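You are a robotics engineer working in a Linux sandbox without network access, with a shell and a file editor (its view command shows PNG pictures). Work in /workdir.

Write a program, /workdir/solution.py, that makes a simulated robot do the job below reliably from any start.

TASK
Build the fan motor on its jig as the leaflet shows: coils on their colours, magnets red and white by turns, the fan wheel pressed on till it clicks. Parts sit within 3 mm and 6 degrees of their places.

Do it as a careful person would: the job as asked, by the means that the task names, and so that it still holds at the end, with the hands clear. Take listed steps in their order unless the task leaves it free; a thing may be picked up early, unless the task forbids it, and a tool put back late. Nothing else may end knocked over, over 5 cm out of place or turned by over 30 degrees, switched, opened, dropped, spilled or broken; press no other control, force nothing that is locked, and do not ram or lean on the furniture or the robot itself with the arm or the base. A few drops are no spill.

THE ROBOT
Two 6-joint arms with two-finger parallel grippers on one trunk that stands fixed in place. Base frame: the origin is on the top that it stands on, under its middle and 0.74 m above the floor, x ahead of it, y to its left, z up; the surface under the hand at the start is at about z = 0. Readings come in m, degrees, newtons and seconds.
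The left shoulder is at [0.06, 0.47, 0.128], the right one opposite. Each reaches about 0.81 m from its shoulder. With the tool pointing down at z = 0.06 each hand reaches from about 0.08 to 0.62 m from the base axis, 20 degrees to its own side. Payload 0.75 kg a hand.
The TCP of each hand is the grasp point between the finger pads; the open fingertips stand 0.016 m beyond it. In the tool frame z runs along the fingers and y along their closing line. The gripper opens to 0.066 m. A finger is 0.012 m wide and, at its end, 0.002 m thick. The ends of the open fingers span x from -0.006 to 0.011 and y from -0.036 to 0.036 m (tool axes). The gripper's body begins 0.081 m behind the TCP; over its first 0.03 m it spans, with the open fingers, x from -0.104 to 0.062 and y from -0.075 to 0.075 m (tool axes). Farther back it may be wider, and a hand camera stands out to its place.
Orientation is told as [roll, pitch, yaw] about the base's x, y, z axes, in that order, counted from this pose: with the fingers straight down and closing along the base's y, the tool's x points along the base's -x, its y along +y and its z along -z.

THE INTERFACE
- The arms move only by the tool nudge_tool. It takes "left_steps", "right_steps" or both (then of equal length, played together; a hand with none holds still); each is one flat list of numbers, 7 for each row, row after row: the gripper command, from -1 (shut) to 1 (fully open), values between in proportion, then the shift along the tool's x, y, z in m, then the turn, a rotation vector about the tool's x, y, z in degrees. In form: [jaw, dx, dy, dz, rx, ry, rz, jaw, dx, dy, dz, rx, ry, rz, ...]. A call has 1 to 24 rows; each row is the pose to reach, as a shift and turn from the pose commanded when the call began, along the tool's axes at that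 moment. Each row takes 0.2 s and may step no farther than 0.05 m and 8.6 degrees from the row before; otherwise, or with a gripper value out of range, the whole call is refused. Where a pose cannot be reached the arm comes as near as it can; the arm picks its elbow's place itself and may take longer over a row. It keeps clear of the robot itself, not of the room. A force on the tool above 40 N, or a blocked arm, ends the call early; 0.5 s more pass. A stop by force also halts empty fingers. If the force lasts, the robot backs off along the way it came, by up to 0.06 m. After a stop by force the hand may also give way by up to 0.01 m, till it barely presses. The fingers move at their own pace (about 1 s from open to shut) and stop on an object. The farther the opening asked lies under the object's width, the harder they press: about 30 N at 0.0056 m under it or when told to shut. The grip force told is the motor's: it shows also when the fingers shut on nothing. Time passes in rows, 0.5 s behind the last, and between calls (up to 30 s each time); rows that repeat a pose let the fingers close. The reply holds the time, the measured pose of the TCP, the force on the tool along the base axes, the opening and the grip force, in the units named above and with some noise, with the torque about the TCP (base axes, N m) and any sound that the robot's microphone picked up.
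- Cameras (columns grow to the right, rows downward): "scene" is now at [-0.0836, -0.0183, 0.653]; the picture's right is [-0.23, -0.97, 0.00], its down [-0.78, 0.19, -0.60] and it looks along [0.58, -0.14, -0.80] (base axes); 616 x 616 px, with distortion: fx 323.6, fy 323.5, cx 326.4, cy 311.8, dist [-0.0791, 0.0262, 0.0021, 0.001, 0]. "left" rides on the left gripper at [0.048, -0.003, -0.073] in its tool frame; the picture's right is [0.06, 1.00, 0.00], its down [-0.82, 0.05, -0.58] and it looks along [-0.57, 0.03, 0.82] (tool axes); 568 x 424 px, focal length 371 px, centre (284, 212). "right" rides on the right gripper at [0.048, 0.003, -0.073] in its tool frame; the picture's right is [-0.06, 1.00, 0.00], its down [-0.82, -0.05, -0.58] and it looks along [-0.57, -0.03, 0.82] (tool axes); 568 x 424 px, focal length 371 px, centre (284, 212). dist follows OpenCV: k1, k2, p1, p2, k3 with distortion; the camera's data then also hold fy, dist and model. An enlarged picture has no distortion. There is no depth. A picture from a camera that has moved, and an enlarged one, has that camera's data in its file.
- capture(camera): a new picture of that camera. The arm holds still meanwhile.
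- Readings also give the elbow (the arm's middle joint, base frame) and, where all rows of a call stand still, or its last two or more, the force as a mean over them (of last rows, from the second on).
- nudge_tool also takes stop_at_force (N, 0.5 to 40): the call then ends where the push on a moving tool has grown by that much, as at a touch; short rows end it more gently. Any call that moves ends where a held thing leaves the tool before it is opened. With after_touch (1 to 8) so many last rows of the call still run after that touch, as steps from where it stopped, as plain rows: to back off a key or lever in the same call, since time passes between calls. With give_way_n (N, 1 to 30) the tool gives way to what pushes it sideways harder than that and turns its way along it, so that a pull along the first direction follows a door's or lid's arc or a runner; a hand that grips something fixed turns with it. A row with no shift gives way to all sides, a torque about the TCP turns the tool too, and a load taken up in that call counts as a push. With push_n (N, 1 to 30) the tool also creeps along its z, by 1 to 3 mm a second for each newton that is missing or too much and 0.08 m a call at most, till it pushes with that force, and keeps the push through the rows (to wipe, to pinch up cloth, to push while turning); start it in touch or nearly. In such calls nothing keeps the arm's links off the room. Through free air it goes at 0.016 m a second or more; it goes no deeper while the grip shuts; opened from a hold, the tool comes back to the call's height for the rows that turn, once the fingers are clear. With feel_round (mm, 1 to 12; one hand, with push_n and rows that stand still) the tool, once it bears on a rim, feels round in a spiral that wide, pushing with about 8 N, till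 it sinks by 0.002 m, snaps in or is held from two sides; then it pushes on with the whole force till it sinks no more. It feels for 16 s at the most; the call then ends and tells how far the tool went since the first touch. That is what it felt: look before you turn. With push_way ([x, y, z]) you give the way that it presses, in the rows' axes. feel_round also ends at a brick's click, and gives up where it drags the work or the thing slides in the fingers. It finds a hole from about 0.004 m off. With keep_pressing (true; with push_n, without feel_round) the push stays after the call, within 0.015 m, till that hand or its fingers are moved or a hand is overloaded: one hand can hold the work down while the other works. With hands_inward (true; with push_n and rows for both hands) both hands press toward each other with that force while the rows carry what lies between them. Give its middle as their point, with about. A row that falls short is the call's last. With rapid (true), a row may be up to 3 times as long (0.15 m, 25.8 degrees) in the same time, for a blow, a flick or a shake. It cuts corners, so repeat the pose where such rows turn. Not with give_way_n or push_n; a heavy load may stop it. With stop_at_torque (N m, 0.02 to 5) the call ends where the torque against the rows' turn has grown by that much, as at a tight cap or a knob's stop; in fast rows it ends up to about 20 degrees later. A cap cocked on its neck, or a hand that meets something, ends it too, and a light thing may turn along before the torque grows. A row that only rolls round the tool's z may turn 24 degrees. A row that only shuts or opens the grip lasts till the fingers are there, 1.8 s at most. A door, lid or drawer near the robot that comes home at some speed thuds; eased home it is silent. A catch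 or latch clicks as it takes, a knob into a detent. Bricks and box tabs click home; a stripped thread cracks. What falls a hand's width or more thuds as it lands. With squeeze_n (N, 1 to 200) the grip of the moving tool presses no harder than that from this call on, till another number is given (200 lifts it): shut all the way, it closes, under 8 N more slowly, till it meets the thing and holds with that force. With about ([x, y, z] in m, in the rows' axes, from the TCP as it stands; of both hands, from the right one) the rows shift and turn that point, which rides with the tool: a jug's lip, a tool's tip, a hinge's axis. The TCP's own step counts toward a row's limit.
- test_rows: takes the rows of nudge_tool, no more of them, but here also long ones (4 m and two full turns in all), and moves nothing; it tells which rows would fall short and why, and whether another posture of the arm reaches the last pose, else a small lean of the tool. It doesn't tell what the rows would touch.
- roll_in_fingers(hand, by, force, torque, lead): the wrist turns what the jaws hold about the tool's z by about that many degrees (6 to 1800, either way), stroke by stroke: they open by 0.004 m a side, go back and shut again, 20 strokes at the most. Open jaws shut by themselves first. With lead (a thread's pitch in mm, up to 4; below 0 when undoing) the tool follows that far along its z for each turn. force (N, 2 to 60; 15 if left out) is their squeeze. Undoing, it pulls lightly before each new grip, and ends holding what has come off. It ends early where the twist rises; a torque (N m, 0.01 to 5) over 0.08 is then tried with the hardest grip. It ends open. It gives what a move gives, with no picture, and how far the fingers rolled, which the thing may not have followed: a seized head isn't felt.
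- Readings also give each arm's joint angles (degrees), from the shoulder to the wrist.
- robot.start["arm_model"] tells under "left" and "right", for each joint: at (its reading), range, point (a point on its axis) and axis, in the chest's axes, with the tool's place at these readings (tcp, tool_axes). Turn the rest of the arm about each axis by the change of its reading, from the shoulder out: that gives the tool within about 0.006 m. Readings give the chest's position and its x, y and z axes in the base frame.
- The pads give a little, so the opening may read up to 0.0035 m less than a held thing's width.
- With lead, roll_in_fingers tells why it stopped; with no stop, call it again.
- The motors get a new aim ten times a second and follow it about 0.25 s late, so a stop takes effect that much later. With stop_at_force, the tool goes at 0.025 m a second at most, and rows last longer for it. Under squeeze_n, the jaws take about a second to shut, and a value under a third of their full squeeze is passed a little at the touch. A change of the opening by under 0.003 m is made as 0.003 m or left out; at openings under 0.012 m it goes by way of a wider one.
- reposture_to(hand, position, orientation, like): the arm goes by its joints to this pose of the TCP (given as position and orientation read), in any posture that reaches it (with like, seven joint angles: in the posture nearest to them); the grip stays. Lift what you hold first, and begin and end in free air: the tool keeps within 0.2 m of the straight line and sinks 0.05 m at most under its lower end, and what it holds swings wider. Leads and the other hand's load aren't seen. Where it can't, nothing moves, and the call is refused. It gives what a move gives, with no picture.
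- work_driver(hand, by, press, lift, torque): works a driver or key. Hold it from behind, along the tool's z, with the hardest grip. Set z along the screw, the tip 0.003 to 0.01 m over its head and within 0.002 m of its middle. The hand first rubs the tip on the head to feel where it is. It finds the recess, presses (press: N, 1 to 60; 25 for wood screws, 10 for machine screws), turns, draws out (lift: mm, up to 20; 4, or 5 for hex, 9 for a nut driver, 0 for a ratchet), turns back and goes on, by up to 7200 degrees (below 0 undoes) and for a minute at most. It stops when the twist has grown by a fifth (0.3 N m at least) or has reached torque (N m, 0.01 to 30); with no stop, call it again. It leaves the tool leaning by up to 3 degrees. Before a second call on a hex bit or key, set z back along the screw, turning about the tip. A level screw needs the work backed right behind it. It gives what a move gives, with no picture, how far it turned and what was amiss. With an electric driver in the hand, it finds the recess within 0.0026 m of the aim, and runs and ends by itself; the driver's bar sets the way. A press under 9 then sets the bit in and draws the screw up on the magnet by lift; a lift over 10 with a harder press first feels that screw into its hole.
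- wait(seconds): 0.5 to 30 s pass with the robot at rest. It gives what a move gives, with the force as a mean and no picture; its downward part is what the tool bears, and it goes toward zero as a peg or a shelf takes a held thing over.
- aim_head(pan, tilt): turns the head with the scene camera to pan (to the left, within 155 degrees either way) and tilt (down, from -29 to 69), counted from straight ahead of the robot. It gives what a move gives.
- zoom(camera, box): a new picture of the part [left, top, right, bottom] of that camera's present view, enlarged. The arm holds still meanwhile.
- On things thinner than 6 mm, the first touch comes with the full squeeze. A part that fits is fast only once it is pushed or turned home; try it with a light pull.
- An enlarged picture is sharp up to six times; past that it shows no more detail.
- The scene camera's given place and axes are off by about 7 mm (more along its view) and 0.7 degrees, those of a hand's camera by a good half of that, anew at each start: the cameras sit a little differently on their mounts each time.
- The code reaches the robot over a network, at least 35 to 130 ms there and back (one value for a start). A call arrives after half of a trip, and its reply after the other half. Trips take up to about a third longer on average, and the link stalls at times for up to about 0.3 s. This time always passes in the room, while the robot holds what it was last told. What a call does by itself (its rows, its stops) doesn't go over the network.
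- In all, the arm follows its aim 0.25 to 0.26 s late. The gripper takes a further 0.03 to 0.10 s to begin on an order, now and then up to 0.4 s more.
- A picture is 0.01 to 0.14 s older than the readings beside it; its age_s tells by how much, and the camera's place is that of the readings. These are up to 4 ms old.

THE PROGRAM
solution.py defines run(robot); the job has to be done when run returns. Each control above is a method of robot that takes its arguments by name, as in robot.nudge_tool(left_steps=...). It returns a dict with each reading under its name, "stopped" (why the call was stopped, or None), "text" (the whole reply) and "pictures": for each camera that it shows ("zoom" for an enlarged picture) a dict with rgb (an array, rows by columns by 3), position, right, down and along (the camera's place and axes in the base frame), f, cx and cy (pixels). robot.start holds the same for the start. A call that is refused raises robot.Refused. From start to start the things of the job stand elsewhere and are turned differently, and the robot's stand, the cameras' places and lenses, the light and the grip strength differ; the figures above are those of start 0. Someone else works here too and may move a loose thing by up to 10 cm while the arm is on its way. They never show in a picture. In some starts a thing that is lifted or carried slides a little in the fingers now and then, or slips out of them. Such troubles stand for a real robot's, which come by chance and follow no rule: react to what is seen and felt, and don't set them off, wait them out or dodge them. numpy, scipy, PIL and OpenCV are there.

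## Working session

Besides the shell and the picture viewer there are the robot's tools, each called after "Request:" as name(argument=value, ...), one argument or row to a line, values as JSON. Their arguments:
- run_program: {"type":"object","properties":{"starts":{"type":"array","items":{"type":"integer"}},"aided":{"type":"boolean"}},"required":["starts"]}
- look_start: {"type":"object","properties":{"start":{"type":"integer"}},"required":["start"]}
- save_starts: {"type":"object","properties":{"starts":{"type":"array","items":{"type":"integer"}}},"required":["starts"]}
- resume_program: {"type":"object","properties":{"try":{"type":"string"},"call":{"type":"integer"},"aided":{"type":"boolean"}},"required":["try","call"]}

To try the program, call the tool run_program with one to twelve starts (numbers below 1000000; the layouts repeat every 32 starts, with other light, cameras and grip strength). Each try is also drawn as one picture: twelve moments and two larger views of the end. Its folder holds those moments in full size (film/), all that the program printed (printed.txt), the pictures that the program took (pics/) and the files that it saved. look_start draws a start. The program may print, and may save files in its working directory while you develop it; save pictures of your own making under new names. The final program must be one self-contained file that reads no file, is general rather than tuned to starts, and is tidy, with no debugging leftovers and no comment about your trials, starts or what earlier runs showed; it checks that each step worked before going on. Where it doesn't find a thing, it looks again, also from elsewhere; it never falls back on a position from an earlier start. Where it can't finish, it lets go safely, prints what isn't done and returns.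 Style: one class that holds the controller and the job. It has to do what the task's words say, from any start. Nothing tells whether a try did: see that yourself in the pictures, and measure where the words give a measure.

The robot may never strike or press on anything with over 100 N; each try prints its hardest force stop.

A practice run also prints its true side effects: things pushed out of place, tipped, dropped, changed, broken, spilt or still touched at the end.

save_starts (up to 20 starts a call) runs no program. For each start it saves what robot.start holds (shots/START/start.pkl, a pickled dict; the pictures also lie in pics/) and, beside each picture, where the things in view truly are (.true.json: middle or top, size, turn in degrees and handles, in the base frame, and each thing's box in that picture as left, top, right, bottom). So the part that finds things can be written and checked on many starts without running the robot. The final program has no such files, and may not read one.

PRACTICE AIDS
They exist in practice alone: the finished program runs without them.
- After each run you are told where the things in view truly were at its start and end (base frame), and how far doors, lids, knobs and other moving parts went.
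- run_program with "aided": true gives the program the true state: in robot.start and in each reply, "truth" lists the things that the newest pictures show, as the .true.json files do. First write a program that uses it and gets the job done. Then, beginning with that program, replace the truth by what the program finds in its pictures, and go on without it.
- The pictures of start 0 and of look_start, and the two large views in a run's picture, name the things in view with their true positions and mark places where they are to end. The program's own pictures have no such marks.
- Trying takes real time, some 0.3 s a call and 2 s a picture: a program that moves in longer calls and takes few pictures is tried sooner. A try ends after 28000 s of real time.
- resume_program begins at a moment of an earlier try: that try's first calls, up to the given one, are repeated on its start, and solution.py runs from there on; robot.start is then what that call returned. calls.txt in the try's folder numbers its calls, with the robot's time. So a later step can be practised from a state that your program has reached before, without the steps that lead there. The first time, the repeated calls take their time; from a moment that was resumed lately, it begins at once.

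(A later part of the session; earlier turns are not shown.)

```bash
cd /workdir && ls && wc -l src/*.py && cat build.sh && ls runs | tail -20
```

```text
__pycache__
build.sh
crop.py
dev.py
montage.py
old
pics
plot.py
rep.py
resume.py
runs
shots
show.py
solution.py
src
start0
tail.py
tmp
x.py
x_drop.py
x_lay.py
  201 src/a_geometry.py
  314 src/b_vision.py
  182 src/c_parts.py
  195 src/d_motion.py
  248 src/e_look.py
  103 src/f_plan.py
  315 src/g_job.py
 1558 total
#!/bin/bash
# ./build.sh [dev [extra.py]]
cd /workdir; cat src/[a-y]_*.py > solution.py
if [ "$1" = dev ]; then cat tail.py $2 >> solution.py; fi
python3 -m py_compile solution.py && wc -l solution.py
030_start166
030_start167
030_start168
030_start169
030_start170
030_start171
031_start168
031_start169
031_start195
031_start199
031_start203
031_start98
032_start192
032_start193
032_start194
032_start196
032_start197
032_start198
032_start200
032_start202
```

```bash
cd /workdir && cat src/a_geometry.py src/b_vision.py
```

```text
"""Builds the fan motor on its jig, step by step as the leaflet shows.

Every part is found by fitting a model of its edges to the camera pictures. The same fits
calibrate each arm as it works, and a friction model lets the soft joints settle on a pose.
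Lengths are in metres, angles in degrees, poses are 4 x 4 matrices in the base frame.
"""
import re
from collections import Counter
from itertools import islice, product
from types import SimpleNamespace as NS

import cv2
import numpy as np
from numpy.linalg import inv, norm
from scipy.linalg import block_diag
from scipy.spatial.transform import Rotation

# ---------------------------------------------------------------- geometry

UP = np.array([0.0, 0.0, 1.0])
FINGERS_DOWN = np.diag([-1.0, 1.0, -1.0])


def rot_x(angle):
    c, s = np.cos(np.radians(angle)), np.sin(np.radians(angle))
    return np.array([[1, 0, 0], [0, c, -s], [0, s, c]])


def rot_y(angle):
    c, s = np.cos(np.radians(angle)), np.sin(np.radians(angle))
    return np.array([[c, 0, s], [0, 1, 0], [-s, 0, c]])


def rot_z(angle):
    c, s = np.cos(np.radians(angle)), np.sin(np.radians(angle))
    return np.array([[c, -s, 0], [s, c, 0], [0, 0, 1]])


def pose(place=(0, 0, 0), axes=np.eye(3)):
    T = np.eye(4)
    T[:3, :3], T[:3, 3] = axes, place
    return T


def upright(x, y, z=0.0, yaw=0.0):
    return pose((x, y, z), rot_z(yaw))


def shifted(T, by):
    return pose(T[:3, 3] + by, T[:3, :3])


def apply(T, points):
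    return np.asarray(points, float) @ T[:3, :3].T + T[:3, 3]


def difference(A, B):
    """Shift and rotation vector (radians) that take pose B to pose A."""
    return np.r_[A[:3, 3] - B[:3, 3], Rotation.from_matrix(A[:3, :3] @ B[:3, :3].T).as_rotvec()]


def changed(T, step):
    """The inverse of difference()."""
    return pose(T[:3, 3] + step[:3], Rotation.from_rotvec(step[3:]).as_matrix() @ T[:3, :3])


def direction(angle):
    return rot_z(angle)[:, 0]


def bearing_of(vector):
    return np.degrees(np.arctan2(vector[1], vector[0]))


def yaw_of(T):
    return bearing_of(T[:3, 0])


def tilt_of(T):
    return np.degrees(np.arccos(np.clip(T[2, 2], -1, 1)))


def tipped(toward, angle):
    """Axes tipped over by an angle toward a heading."""
    return rot_z(toward) @ rot_y(angle) @ rot_z(-toward)


def wrapped(angle, period=360.0):
    return (angle + period / 2) % period - period / 2


def whole_turns(angle, period):
    """The multiple of a period that is nearest to an angle."""
    return angle - wrapped(angle, period) if period else 0


def without(things, *unwanted):
    return [thing for thing in things if all(thing is not other for other in unwanted)]


def apart(A, B):
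    """Level distance between two poses."""
    return norm(A[:2, 3] - B[:2, 3])


def clearance(points, cylinders):
    """The least distance from the points to upright cylinders (x, y, radius, top)."""
    beside = norm(points[:, None, :2] - cylinders[:, :2], axis=2) - cylinders[:, 2]
    return np.maximum(beside, points[:, 2:] - cylinders[:, 3]).min()


def cylinders_of(things):
    """The bench and the solid bodies of the things, as upright cylinders (x, y, radius, top)."""
    return np.array([(0, 0, 1, -0.003)] + [(*apply(thing.T, (x, y, 0))[:2], radius, thing.T[2, 3] + top)
                                           for thing in things for x, y, radius, _, top in thing.model.solids])


def tool_axes(heading, lean):
    """Fingers down, the camera looking along the heading, the fingertips leaning that way."""
    return rot_z(heading) @ rot_y(-lean) @ FINGERS_DOWN


# ---------------------------------------------------------------- the arms

SHOULDER = {"left": np.array([0.06, 0.47, 0.128]), "right": np.array([0.06, -0.47, 0.128])}
UPPER_ARM, ELBOW_OFFSET, FOREARM, HAND = 0.30585, 11.227, 0.3, 0.19974
MAX_GAP = 0.066
TIP = np.array([0.0042, 0.0, 0.016])      # between the fingertips, in the tool frame
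SAG = np.array([0, -1.5, -2.7, -2.0, -2.0, 0])      # degrees of command per unit of load()
FRICTION = np.array([0.27, 0.72, 0.45, 0.05, 0.05, 0.25])       # degrees of command that it takes up
DEAD_ZONE = np.array([0.04, 0.08, 0.1, 0.05, 0.05, 0.1])
COMPLIANCE = np.array([0.5, 0.153, 0.275, 0.2, 0.2, 0])     # degrees for each N m
PICK_ROOM, RELEASE_ROOM = 0.012, 0.005      # by how much the fingers stand wider than the part
PRESS_FORCES = (6, 12, 18, 24, 30, 35, 64)      # newtons; the robot's force stop ends the last at about 42
# An arm's calibration: joint offsets, flex of two joints, base shift, tool shift and turn.
CALIBRATION_SIGMA = np.r_[1.2, 0.8, 1.0, 3.0, 2.5, 2.5, 1.0, 1.5,
                          0.012, 0.012, 0.003, [0.0008] * 3, [0.25] * 3]


def forward(side, q):
    """Tool pose at the joint angles: waist, shoulder, elbow, roll, pitch, twist."""
    waist = rot_z(q[0])
    forearm = waist @ rot_y(q[1] + q[2] - 90)
    axes = forearm @ rot_x(q[3]) @ rot_y(q[4]) @ rot_x(q[5]) @ rot_y(90)
    elbow = SHOULDER[side] + UPPER_ARM * waist @ rot_y(q[1] + ELBOW_OFFSET)[:, 2]
    return pose(elbow + FOREARM * forearm[:, 0] + HAND * axes[:, 2], axes)


def inverse(side, T):
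    """Joint angles for a tool pose; beyond its reach the arm is stretched toward it."""
    wrist = T[:3, 3] - HAND * T[:3, 2] - SHOULDER[side]
    cos = (wrist @ wrist - UPPER_ARM ** 2 - FOREARM ** 2) / (2 * UPPER_ARM * FOREARM)
    bend = np.arccos(np.clip(cos, -1, 1))
    slant = np.arctan2(norm(wrist[:2]), wrist[2]) - np.arctan2(
        FOREARM * np.sin(bend), UPPER_ARM + FOREARM * np.cos(bend))
    q = [bearing_of(wrist), np.degrees(slant) - ELBOW_OFFSET, np.degrees(bend) + ELBOW_OFFSET]
    M = (rot_z(q[0]) @ rot_y(q[1] + q[2] - 90)).T @ T[:3, :3] @ rot_y(-90)
    return np.r_[q, np.degrees([np.arctan2(M[1, 0], -M[2, 0]), np.arccos(np.clip(M[0, 0], -1, 1)),
                                np.arctan2(M[0, 1], M[0, 2])])]


def load(q):
    """Gravity's torque on each joint, in kg m."""
    forearm = rot_y(q[1] + q[2] - 90)
    rolled = forearm @ rot_x(q[3])
    hand = np.cross(0.07 * (rolled @ rot_y(q[4]))[:, 0], -UP)
    elbow = 1.05 * FOREARM * forearm[0, 0] + hand[1]
    shoulder = elbow + 1.9 * UPPER_ARM * np.sin(np.radians(q[1] + ELBOW_OFFSET))
    return np.array([0, shoulder, elbow, hand @ forearm[:, 0], hand @ rolled[:, 1], 0])


def joint_errors(calibration, q):
    return calibration[:6] + np.r_[0, calibration[6:8], 0, 0, 0] * load(q)


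def tool_error(calibration):
    return changed(np.eye(4), np.r_[calibration[11:14], np.radians(calibration[14:])])


def true_pose(side, calibration, q):
    """Where the tool really is when the joints read q."""
    T = forward(side, q + joint_errors(calibration, q)) @ tool_error(calibration)
    return shifted(T, calibration[8:11])


def joints_for(side, calibration, T):
    """The inverse of true_pose()."""
    q = inverse(side, shifted(T, -calibration[8:11]) @ inv(tool_error(calibration)))
    return q - joint_errors(calibration, q - calibration[:6])


def command_for(side, q, extra=0):
    """The pose to command so that the joints come to rest at q."""
    return forward(side, q + SAG * load(q) + extra)


def give(side, q, force):
    """The turn of each joint's command that makes the fingertips press with this force."""
    tip = apply(forward(side, q), TIP)
    levers = [(apply(forward(side, q + 0.01 * joint), TIP) - tip) / np.radians(0.01) for joint in np.eye(6)]
    return COMPLIANCE * (np.array(levers) @ force)


# ---------------------------------------------------------------- seeing

# How the colour changes on crossing an edge inward; "any" takes every change.
CUES = {"red": (1, -.5, -.5), "yellow": (.5, .5, -1), "blue": (-.5, -.5, 1),
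        "green": (-.5, 1, -.5), "orange": (1, 0, -1), "white": (.33, .33, .33),
        "dark": (-.33, -.33, -.33), "red on green": (.7, -.7, 0),
        "yellow on green": (.7, 0, -.7), "blue on green": (0, -.7, .7), "any": (0, 0, 0)}
HUES = {"red": 0, "orange": 18, "yellow": 46, "green": 140, "blue": 220}
# An edge point: its place, its tangent, the way inward, its cue, its weight, and the least and
# the greatest cosine between the ways outward and to the camera at which it shows.
PLACE, TANGENT, INWARD, CUE, WEIGHT, LEAST, GREATEST = *(slice(k, k + 3) for k in (0, 3, 6, 9)), 12, 13, 14
ALL_ROUND, NEAR_SIDE, FAR_SIDE, OUTLINE = (-2, 2), (0.03, 2), (-2, -0.03), (-0.1, 0.1)
FAINT = 2.0     # an edge of this many grey levels a pixel counts half
SIZE_DOUBT = 0.00015    # how far an outline may seem to lie from where it is


def circle(radius, z, cue, count, seen=ALL_ROUND, weight=1.0, at=(0, 0)):
    out = np.array([direction(360 * (k + 0.5) / count) for k in range(count)])
    return np.c_[radius * out + (at[0], at[1], z), np.cross(UP, out), -out,
                 np.tile(np.r_[CUES[cue], weight, seen], (count, 1))]


def line(start, end, inward, cue, count, seen=ALL_ROUND, weight=1.0):
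    span = np.subtract(end, start)
    return np.c_[start + np.linspace(0.08, 0.92, count)[:, None] * span,
                 np.tile(np.r_[span / norm(span), inward, CUES[cue], weight, seen], (count, 1))]


def rectangle(half_x, half_y, z, cue, count, seen):
    corners = np.array([(1, -1, 1), (1, 1, 1), (-1, 1, 1), (-1, -1, 1)]) * (half_x, half_y, z)
    return np.vstack([line(corners[k], corners[(k + 1) % 4], -direction(90 * k), cue, count, seen)
                      for k in range(4)])


def moved(edges, T):
    turn = T[:3, :3].T
    return np.c_[apply(T, edges[:, PLACE]), edges[:, TANGENT] @ turn, edges[:, INWARD] @ turn, edges[:, 9:]]


def camera_pose(picture):
    u, _, vt = np.linalg.svd(np.transpose([picture["right"], picture["down"], picture["along"]]))
    return pose(picture["position"], u @ vt)


def view_of(picture):
    image = cv2.GaussianBlur(np.asarray(picture["rgb"], np.float32), (0, 0), 0.7)
    clear = np.zeros(image.shape[:2], np.uint8)
    clear[3:-3, 3:-3] = 1
    return NS(T=camera_pose(picture), image=image, clear=clear, f=picture["f"],
              centre=np.array([picture["cx"], picture["cy"]]) - 0.5)


def project(view, points):
    seen = apply(inv(view.T), points)
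    return view.centre + view.f * seen[..., :2] / np.maximum(seen[..., 2:], 1e-3)


def sample(image, pixels, blend=cv2.INTER_LINEAR):
    return cv2.remap(image, np.asarray(pixels, np.float32), None, blend)


def in_picture(view, points):
    return sample(view.clear, project(view, points)[None], cv2.INTER_NEAREST)[0] > 0


def hidden(points, eye, solids):
    """Which points lie behind one of the upright cylinders (x, y, radius, bottom, top)."""
    result, ray = np.zeros(len(points), bool), eye - points + 1e-9
    for x, y, radius, bottom, top in solids:
        ends = np.sort((np.array([bottom, top]) - points[:, 2:]) / ray[:, 2:]).clip(0, 1)
        start = points[:, :2] - (x, y)
        nearest = (-(start * ray[:, :2]).sum(1) / (ray[:, :2] ** 2).sum(1)).clip(*ends.T)
        result |= (np.diff(ends)[:, 0] > 1e-4) & (
            norm(start + nearest[:, None] * ray[:, :2], axis=1) < radius)
    return result


def own_axes(view, model, T):
    """The part's own axes in the frame T; of a lying one, the end toward the camera is its top."""
    if not model.lying:
        return np.eye(4)
    half_turn = 180 if apply(inv(T), view.T[:3, 3])[0] > 0 else 0
    return upright(0, 0, yaw=half_turn) @ pose((model.length / 2, 0, model.width / 2), rot_y(-90))


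def exposed(view, model, T, others=()):
    """The edges that face the camera and that neither the thing itself nor others hide."""
    edges, eye = moved(model.edges, own_axes(view, model, T)), view.T[:3, 3]
    ray = apply(inv(T), eye) - edges[:, PLACE]
    facing = -(ray * edges[:, INWARD]).sum(1) / norm(ray, axis=1)
    keep = (edges[:, LEAST] < facing) & (facing < edges[:, GREATEST])
    for thing in [NS(T=T, model=model), *others]:
        local = inv(thing.T)
        keep &= ~hidden(apply(local @ T, edges[:, PLACE]), apply(local, eye), thing.model.solids)
    return edges[keep]


def flattened(edges, T, mapping):
    """Where a mapping onto a plane puts the edge points, with their tangents and inward normals there."""
    spots = mapping(apply(T, edges[:, PLACE]))
    along, inward = (mapping(apply(T, edges[:, PLACE] + 1e-4 * edges[:, way])) - spots
                     for way in (TANGENT, INWARD))
    along /= norm(along, axis=1, keepdims=True) + 1e-12
    normal = along[:, ::-1] * (-1, 1)
    return spots, along, normal * np.where((inward * normal).sum(1) < 0, -1, 1)[:, None]


def find_edges(view, edges, T, reach):
    """Looks across each edge, within reach pixels: the pixel found, the normal, the strength."""
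    pixels, along, normal = flattened(edges, T, lambda points: project(view, points))
    steps = np.arange(-reach - 1.5, reach + 1.6, 0.5)
    across = pixels[:, None] + steps[:, None] * normal[:, None]
    profile = sum(sample(view.image, across + k * along[:, None]) for k in (-1.5, 0, 1.5)) / 3
    slope, steps = (profile[:, 4:] - profile[:, :-4]) / 2, steps[3:-3]
    slope = np.where(edges[:, CUE].any(1)[:, None], (slope * edges[:, None, CUE]).sum(2),
                     norm(slope, axis=2) / 3 ** 0.5)
    before, here, after = slope[:, :-2], slope[:, 1:-1], slope[:, 2:]
    peaks = ((here >= before) & (here > after)) * here.clip(0)
    best = np.arange(len(edges)), (peaks * np.exp(-0.8 * (steps / reach) ** 2)).argmax(1)
    bend = np.minimum(before - 2 * here + after, -1e-6)
    offset = (steps + (0.25 * (before - after) / bend).clip(-0.5, 0.5))[best]
    return pixels + offset[:, None] * normal, normal, peaks[best] ** 2 / (peaks[best] ** 2 + FAINT ** 2)


def spread(level, height, tilt, turn):
    """Covariance of a pose from its standard deviations."""
    return np.diag(np.r_[level, level, height, np.radians([tilt, tilt, turn])] ** 2)


def fit(view, model, start, expected, covariance, others=(), reaches=(8, 5, 3, 2)):
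    """The pose that lays the model's edges on the picture's, and the share of them that match.

    The size is fitted too, because glare and blur let a small part seem larger or smaller.
    """
    T, size = start, 0.0
    prior = block_diag(inv(covariance), (model.radius / SIZE_DOUBT) ** 2)
    for reach in reaches:
        edges = exposed(view, model, T, others)
        edges = edges[in_picture(view, apply(T, edges[:, PLACE]))] if len(edges) else edges
        if len(edges) < 12:
            return NS(T=expected, covariance=covariance, score=0.0, count=0.0)
        swell = edges[:, PLACE] * (1, 1, 0)
        found, normal, strength = find_edges(view, edges, T @ np.diag([1 + size, 1 + size, 1, 1]), reach)
        strength *= edges[:, WEIGHT]
        for tolerance in np.maximum(0.5, reach / np.array([2, 4, 8, 16])):
            points = apply(T, edges[:, PLACE] + size * swell)
            seen = apply(inv(view.T), points)
            miss = ((found - project(view, points)) * normal).sum(1)
            slope = np.c_[normal, -(normal * seen[:, :2]).sum(1) / seen[:, 2]]
            slope = (slope * view.f / seen[:, 2:]) @ view.T[:3, :3].T
            slope = np.c_[slope, np.cross(points - T[:3, 3], slope), (slope * (swell @ T[:3, :3].T)).sum(1)]
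            weight = strength / (1 + (miss / tolerance) ** 2) / max(1, reach / 3)
            information = prior + slope.T @ (slope * weight[:, None])
            pull = slope.T @ (weight * miss) - prior @ np.r_[difference(T, expected), size]
            step = np.linalg.solve(information, pull)
            T, size = changed(T, step[:6]), size + step[6]
    count = strength[abs(miss) < 1].sum()
    return NS(T=T, covariance=inv(information)[:6, :6], count=count,
              score=count / edges[:, WEIGHT].sum() / model.clarity)


def search(view, model, T, span, cell, turns=(0,), others=(), count=1):
    """The best poses of a model within a level span round T, seen as from straight above."""
    z = apply(T, (0, 0, model.level))[2]
    half, margin = round(span / cell), round((model.radius + 0.03) / cell)
    steps = cell * np.arange(-half - margin, half + margin + 1)
    pixels = project(view, np.dstack(np.broadcast_arrays(T[0, 3] + steps, T[1, 3] + steps[:, None], z)))
    flat = cv2.GaussianBlur(sample(view.image, pixels), (0, 0), 1.0)
    slope = (cv2.Sobel(flat, -1, 1, 0) + 1j * cv2.Sobel(flat, -1, 0, 1)) / (8 * FAINT)
    slope *= cv2.erode(sample(view.clear, pixels, cv2.INTER_NEAREST), np.ones((5, 5)))[..., None]
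    fields = {}
    for cue in map(tuple, np.unique(model.edges[:, CUE], axis=0)):
        field = slope @ np.float32(cue) if any(cue) else (slope ** 2).mean(2)
        fields[cue] = field / (abs(field) + 1)
    size, eye = 2 * half + 1, view.T[:3, 3]

    def cell_of(points):
        return (eye + (points - eye) * (z - eye[2]) / (points[:, 2:] - eye[2]) - T[:3, 3])[:, :2] / cell + margin

    scores = np.zeros((len(turns), size, size), np.float32)
    for score, turn in zip(scores, turns):
        turned = T @ upright(0, 0, yaw=turn)
        edges = exposed(view, model, turned, others)
        spots, _, normals = flattened(edges, turned, cell_of)
        for (i, j), (x, y), edge in zip(np.round(spots).astype(int).clip(0, 2 * margin), normals, edges):
            way = complex(x, -y) ** (1 if edge[CUE].any() else 2)
            score += (fields[tuple(edge[CUE])][j:j + size, i:i + size] * way).real * float(edge[WEIGHT])
        score /= max(edges[:, WEIGHT].sum(), 1)
    best, found = scores.max(0), []
    for _ in range(count):
        j, i = np.unravel_index(best.argmax(), best.shape)
        turned = T @ upright(0, 0, yaw=turns[scores[:, j, i].argmax()])
        found.append(NS(T=shifted(turned, cell * np.array([i - half, j - half, 0])), score=best[j, i]))
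        cv2.circle(best, (int(i), int(j)), round(min(1.5 * model.radius, 0.3 * span) / cell), -1, -1)
    return found


def ring_colour(view, T, radius, z):
    """The colour that the picture shows on a ring round a thing's axis."""
    points = apply(T, circle(radius, z, "any", 24)[:, PLACE])
    pixels = project(view, points[in_picture(view, points)])
    return np.median(sample(view.image, pixels[None])[0], axis=0) if len(pixels) else np.zeros(3)


def looks_right(view, model, T):
    """Whether the picture shows the model's colour where it should, and no hole where it has none."""
    T, (radius, z) = T @ own_axes(view, model, T), model.patch
    rgb = ring_colour(view, T, radius, z)
    hue, saturation, _ = cv2.cvtColor(np.float32([[rgb / 255]]), cv2.COLOR_RGB2HSV)[0, 0]
    if model.solid and ring_colour(view, T, 0.002, z).sum() < 0.45 * rgb.sum():
        return False
    if model.colour in HUES:
        return saturation > 0.25 and model.colour == min(HUES, key=lambda name: abs(wrapped(HUES[name] - hue)))
    return saturation < 0.35 and (model.colour == "grey" or rgb.sum() > ring_colour(view, T, 0.018, 0).sum())


def grain(view, model, T):
    """The cell size for a search."""
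    return max(2 * norm(view.T[:3, 3] - T[:3, 3]) / view.f, model.radius / 50)


def all_turns(model):
    return np.arange(0, model.period or 1, {180: 15, 360: 8}.get(model.period, 4))


def lock(view, model, expected, covariance, span, others=(), turns=(0,)):
    """The best fit near an expected pose, tried from several heights and tilts; from many, if these are in doubt."""
    cell = grain(view, model, expected)
    count, enough = (50, 0.97) if covariance[2, 2] > 0.004 ** 2 and not model.small else (8, 0.75)
    draws = np.random.default_rng(0).multivariate_normal(np.zeros(6), covariance, count)
    draws[0], draws[:, :2] = 0, 0
    best = NS(T=expected, score=0.0, count=0.0, rank=-1.0)
    for draw in draws:
        for hit in search(view, model, changed(expected, draw), span, cell, turns, others, 3 if model.small else 1):
            result = fit(view, model, hit.T, expected, covariance, others,
                         (6, 4, 3, 2) if model.small else (14, 10, 7, 5, 3, 2))
            result.rank = result.score - 3 * apart(result.T, expected)
            if model.small and span > 0.01 and not looks_right(view, model, result.T):
                continue
            best = max(best, result, key=lambda candidate: candidate.rank)
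        if best.score > enough:
            break
    return best


def thing_at(T, model, merit=0.0, fell=False):
    """step: the step whose seat it was put in; lost: it may no longer be at T; fell: it lies as it landed."""
    return NS(T=T, model=model, kind=model.kind, merit=merit, step=None, lost=False, fell=fell)


def astray(part):
    """Whether a part may be anywhere but upright on the bench."""
    return part.lost or part.fell or part.model.lying or part.T[2, 3] > 0.004 or tilt_of(part.T) > 5


def recognise(view, models, middle, span):
    """The things of these shapes that rest on the bench within a level span round the middle."""
    found = []
    for model in models:
        turns = (-4, 0, 4) if model.kind == "jig" else all_turns(model)
        for hit in search(view, model, upright(*middle), span, 0.001 if model.small else 0.0025, turns,
                          count=8 if model.small else 1):
            if hit.score > 0.25:
                result = fit(view, model, hit.T, hit.T, spread(0.005, 0.004, 1, 5), reaches=(6, 4, 3, 2))
                if result.score > 0.55 and looks_right(view, model, result.T):
                    ray = result.T[:3, 3] - view.T[:3, 3]
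                    x, y, _ = result.T[:3, 3] - ray * result.T[2, 3] / ray[2]
                    found.append(thing_at(upright(x, y, 0, yaw_of(result.T)), model, result.score + hit.score))
    return found


def cross_check(views, model, T, covariance, others):
    """Fits a pose to one view after the other; its merit is 0 unless two of them can see it."""
    found, scores = NS(T=T, covariance=covariance), []
    for view in views:
        found = fit(view, model, found.T, found.T, found.covariance + spread(0.0015, 0.001, 1, 1),
                    others, (10, 7, 5, 3, 2))
        scores += [found.score] * bool(found.count)
        if not scores or scores[0] < 0.5:
            return thing_at(T, model)
    return thing_at(found.T, model, np.mean(scores) * (len(scores) >= min(2, len(views))))


def track_down(views, kind, place, others):
    """The part near a place, at any height and in any stance, that suits all the views best; or None."""
    tilts, span, count = ((25,), 0.08, 5) if MODELS[kind].small else ((12, 24), 0.11, 1)
    stances = [(model, np.eye(3)) for model in SHAPES if model.kind == kind]
    stances += [(MODELS[kind], tipped(toward, tilt)) for tilt in tilts for toward in range(0, 360, 60)]
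    candidates, cylinders = [], cylinders_of(others)
    for view, (model, axes), height in product(views, stances, np.arange(0.003, cylinders[:, 3].max() + 0.015, 0.015)):
        start = pose((*place[:2], height), axes)
        for hit in search(view, model, start, span, grain(view, model, start), all_turns(model), others, count):
            found = cross_check([view] + without(views, view), model, hit.T,
                                spread(0.008, 0.008, 3 if model.lying else tilts[0] / 2, 5), others)
            core = np.vstack([circle(model.patch[0], share * model.length, "any", 12) for share in (0.2, 0.8)])
            room = clearance(apply(found.T @ own_axes(view, model, found.T), core[:, PLACE]), cylinders)
            if found.merit > 0.55 and -0.1 < room / model.radius < 1.4 and looks_right(view, model, found.T):
                candidates.append(found)
    return max(candidates, key=lambda found: found.merit, default=None)


def overlap(thing, other):
    return apart(thing.T, other.T) < 0.75 * (thing.model.radius + min(other.model.radius, 0.092))


def distinct(found, known):
    """The best of the found things that overlap neither each other nor a known thing."""
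    kept = []
    for thing in sorted(found, key=lambda thing: (thing.model.small, -thing.merit)):
        if not any(overlap(thing, other) for other in kept):
            kept.append(thing)
    return [thing for thing in kept if not any(overlap(thing, other) for other in known)]
```

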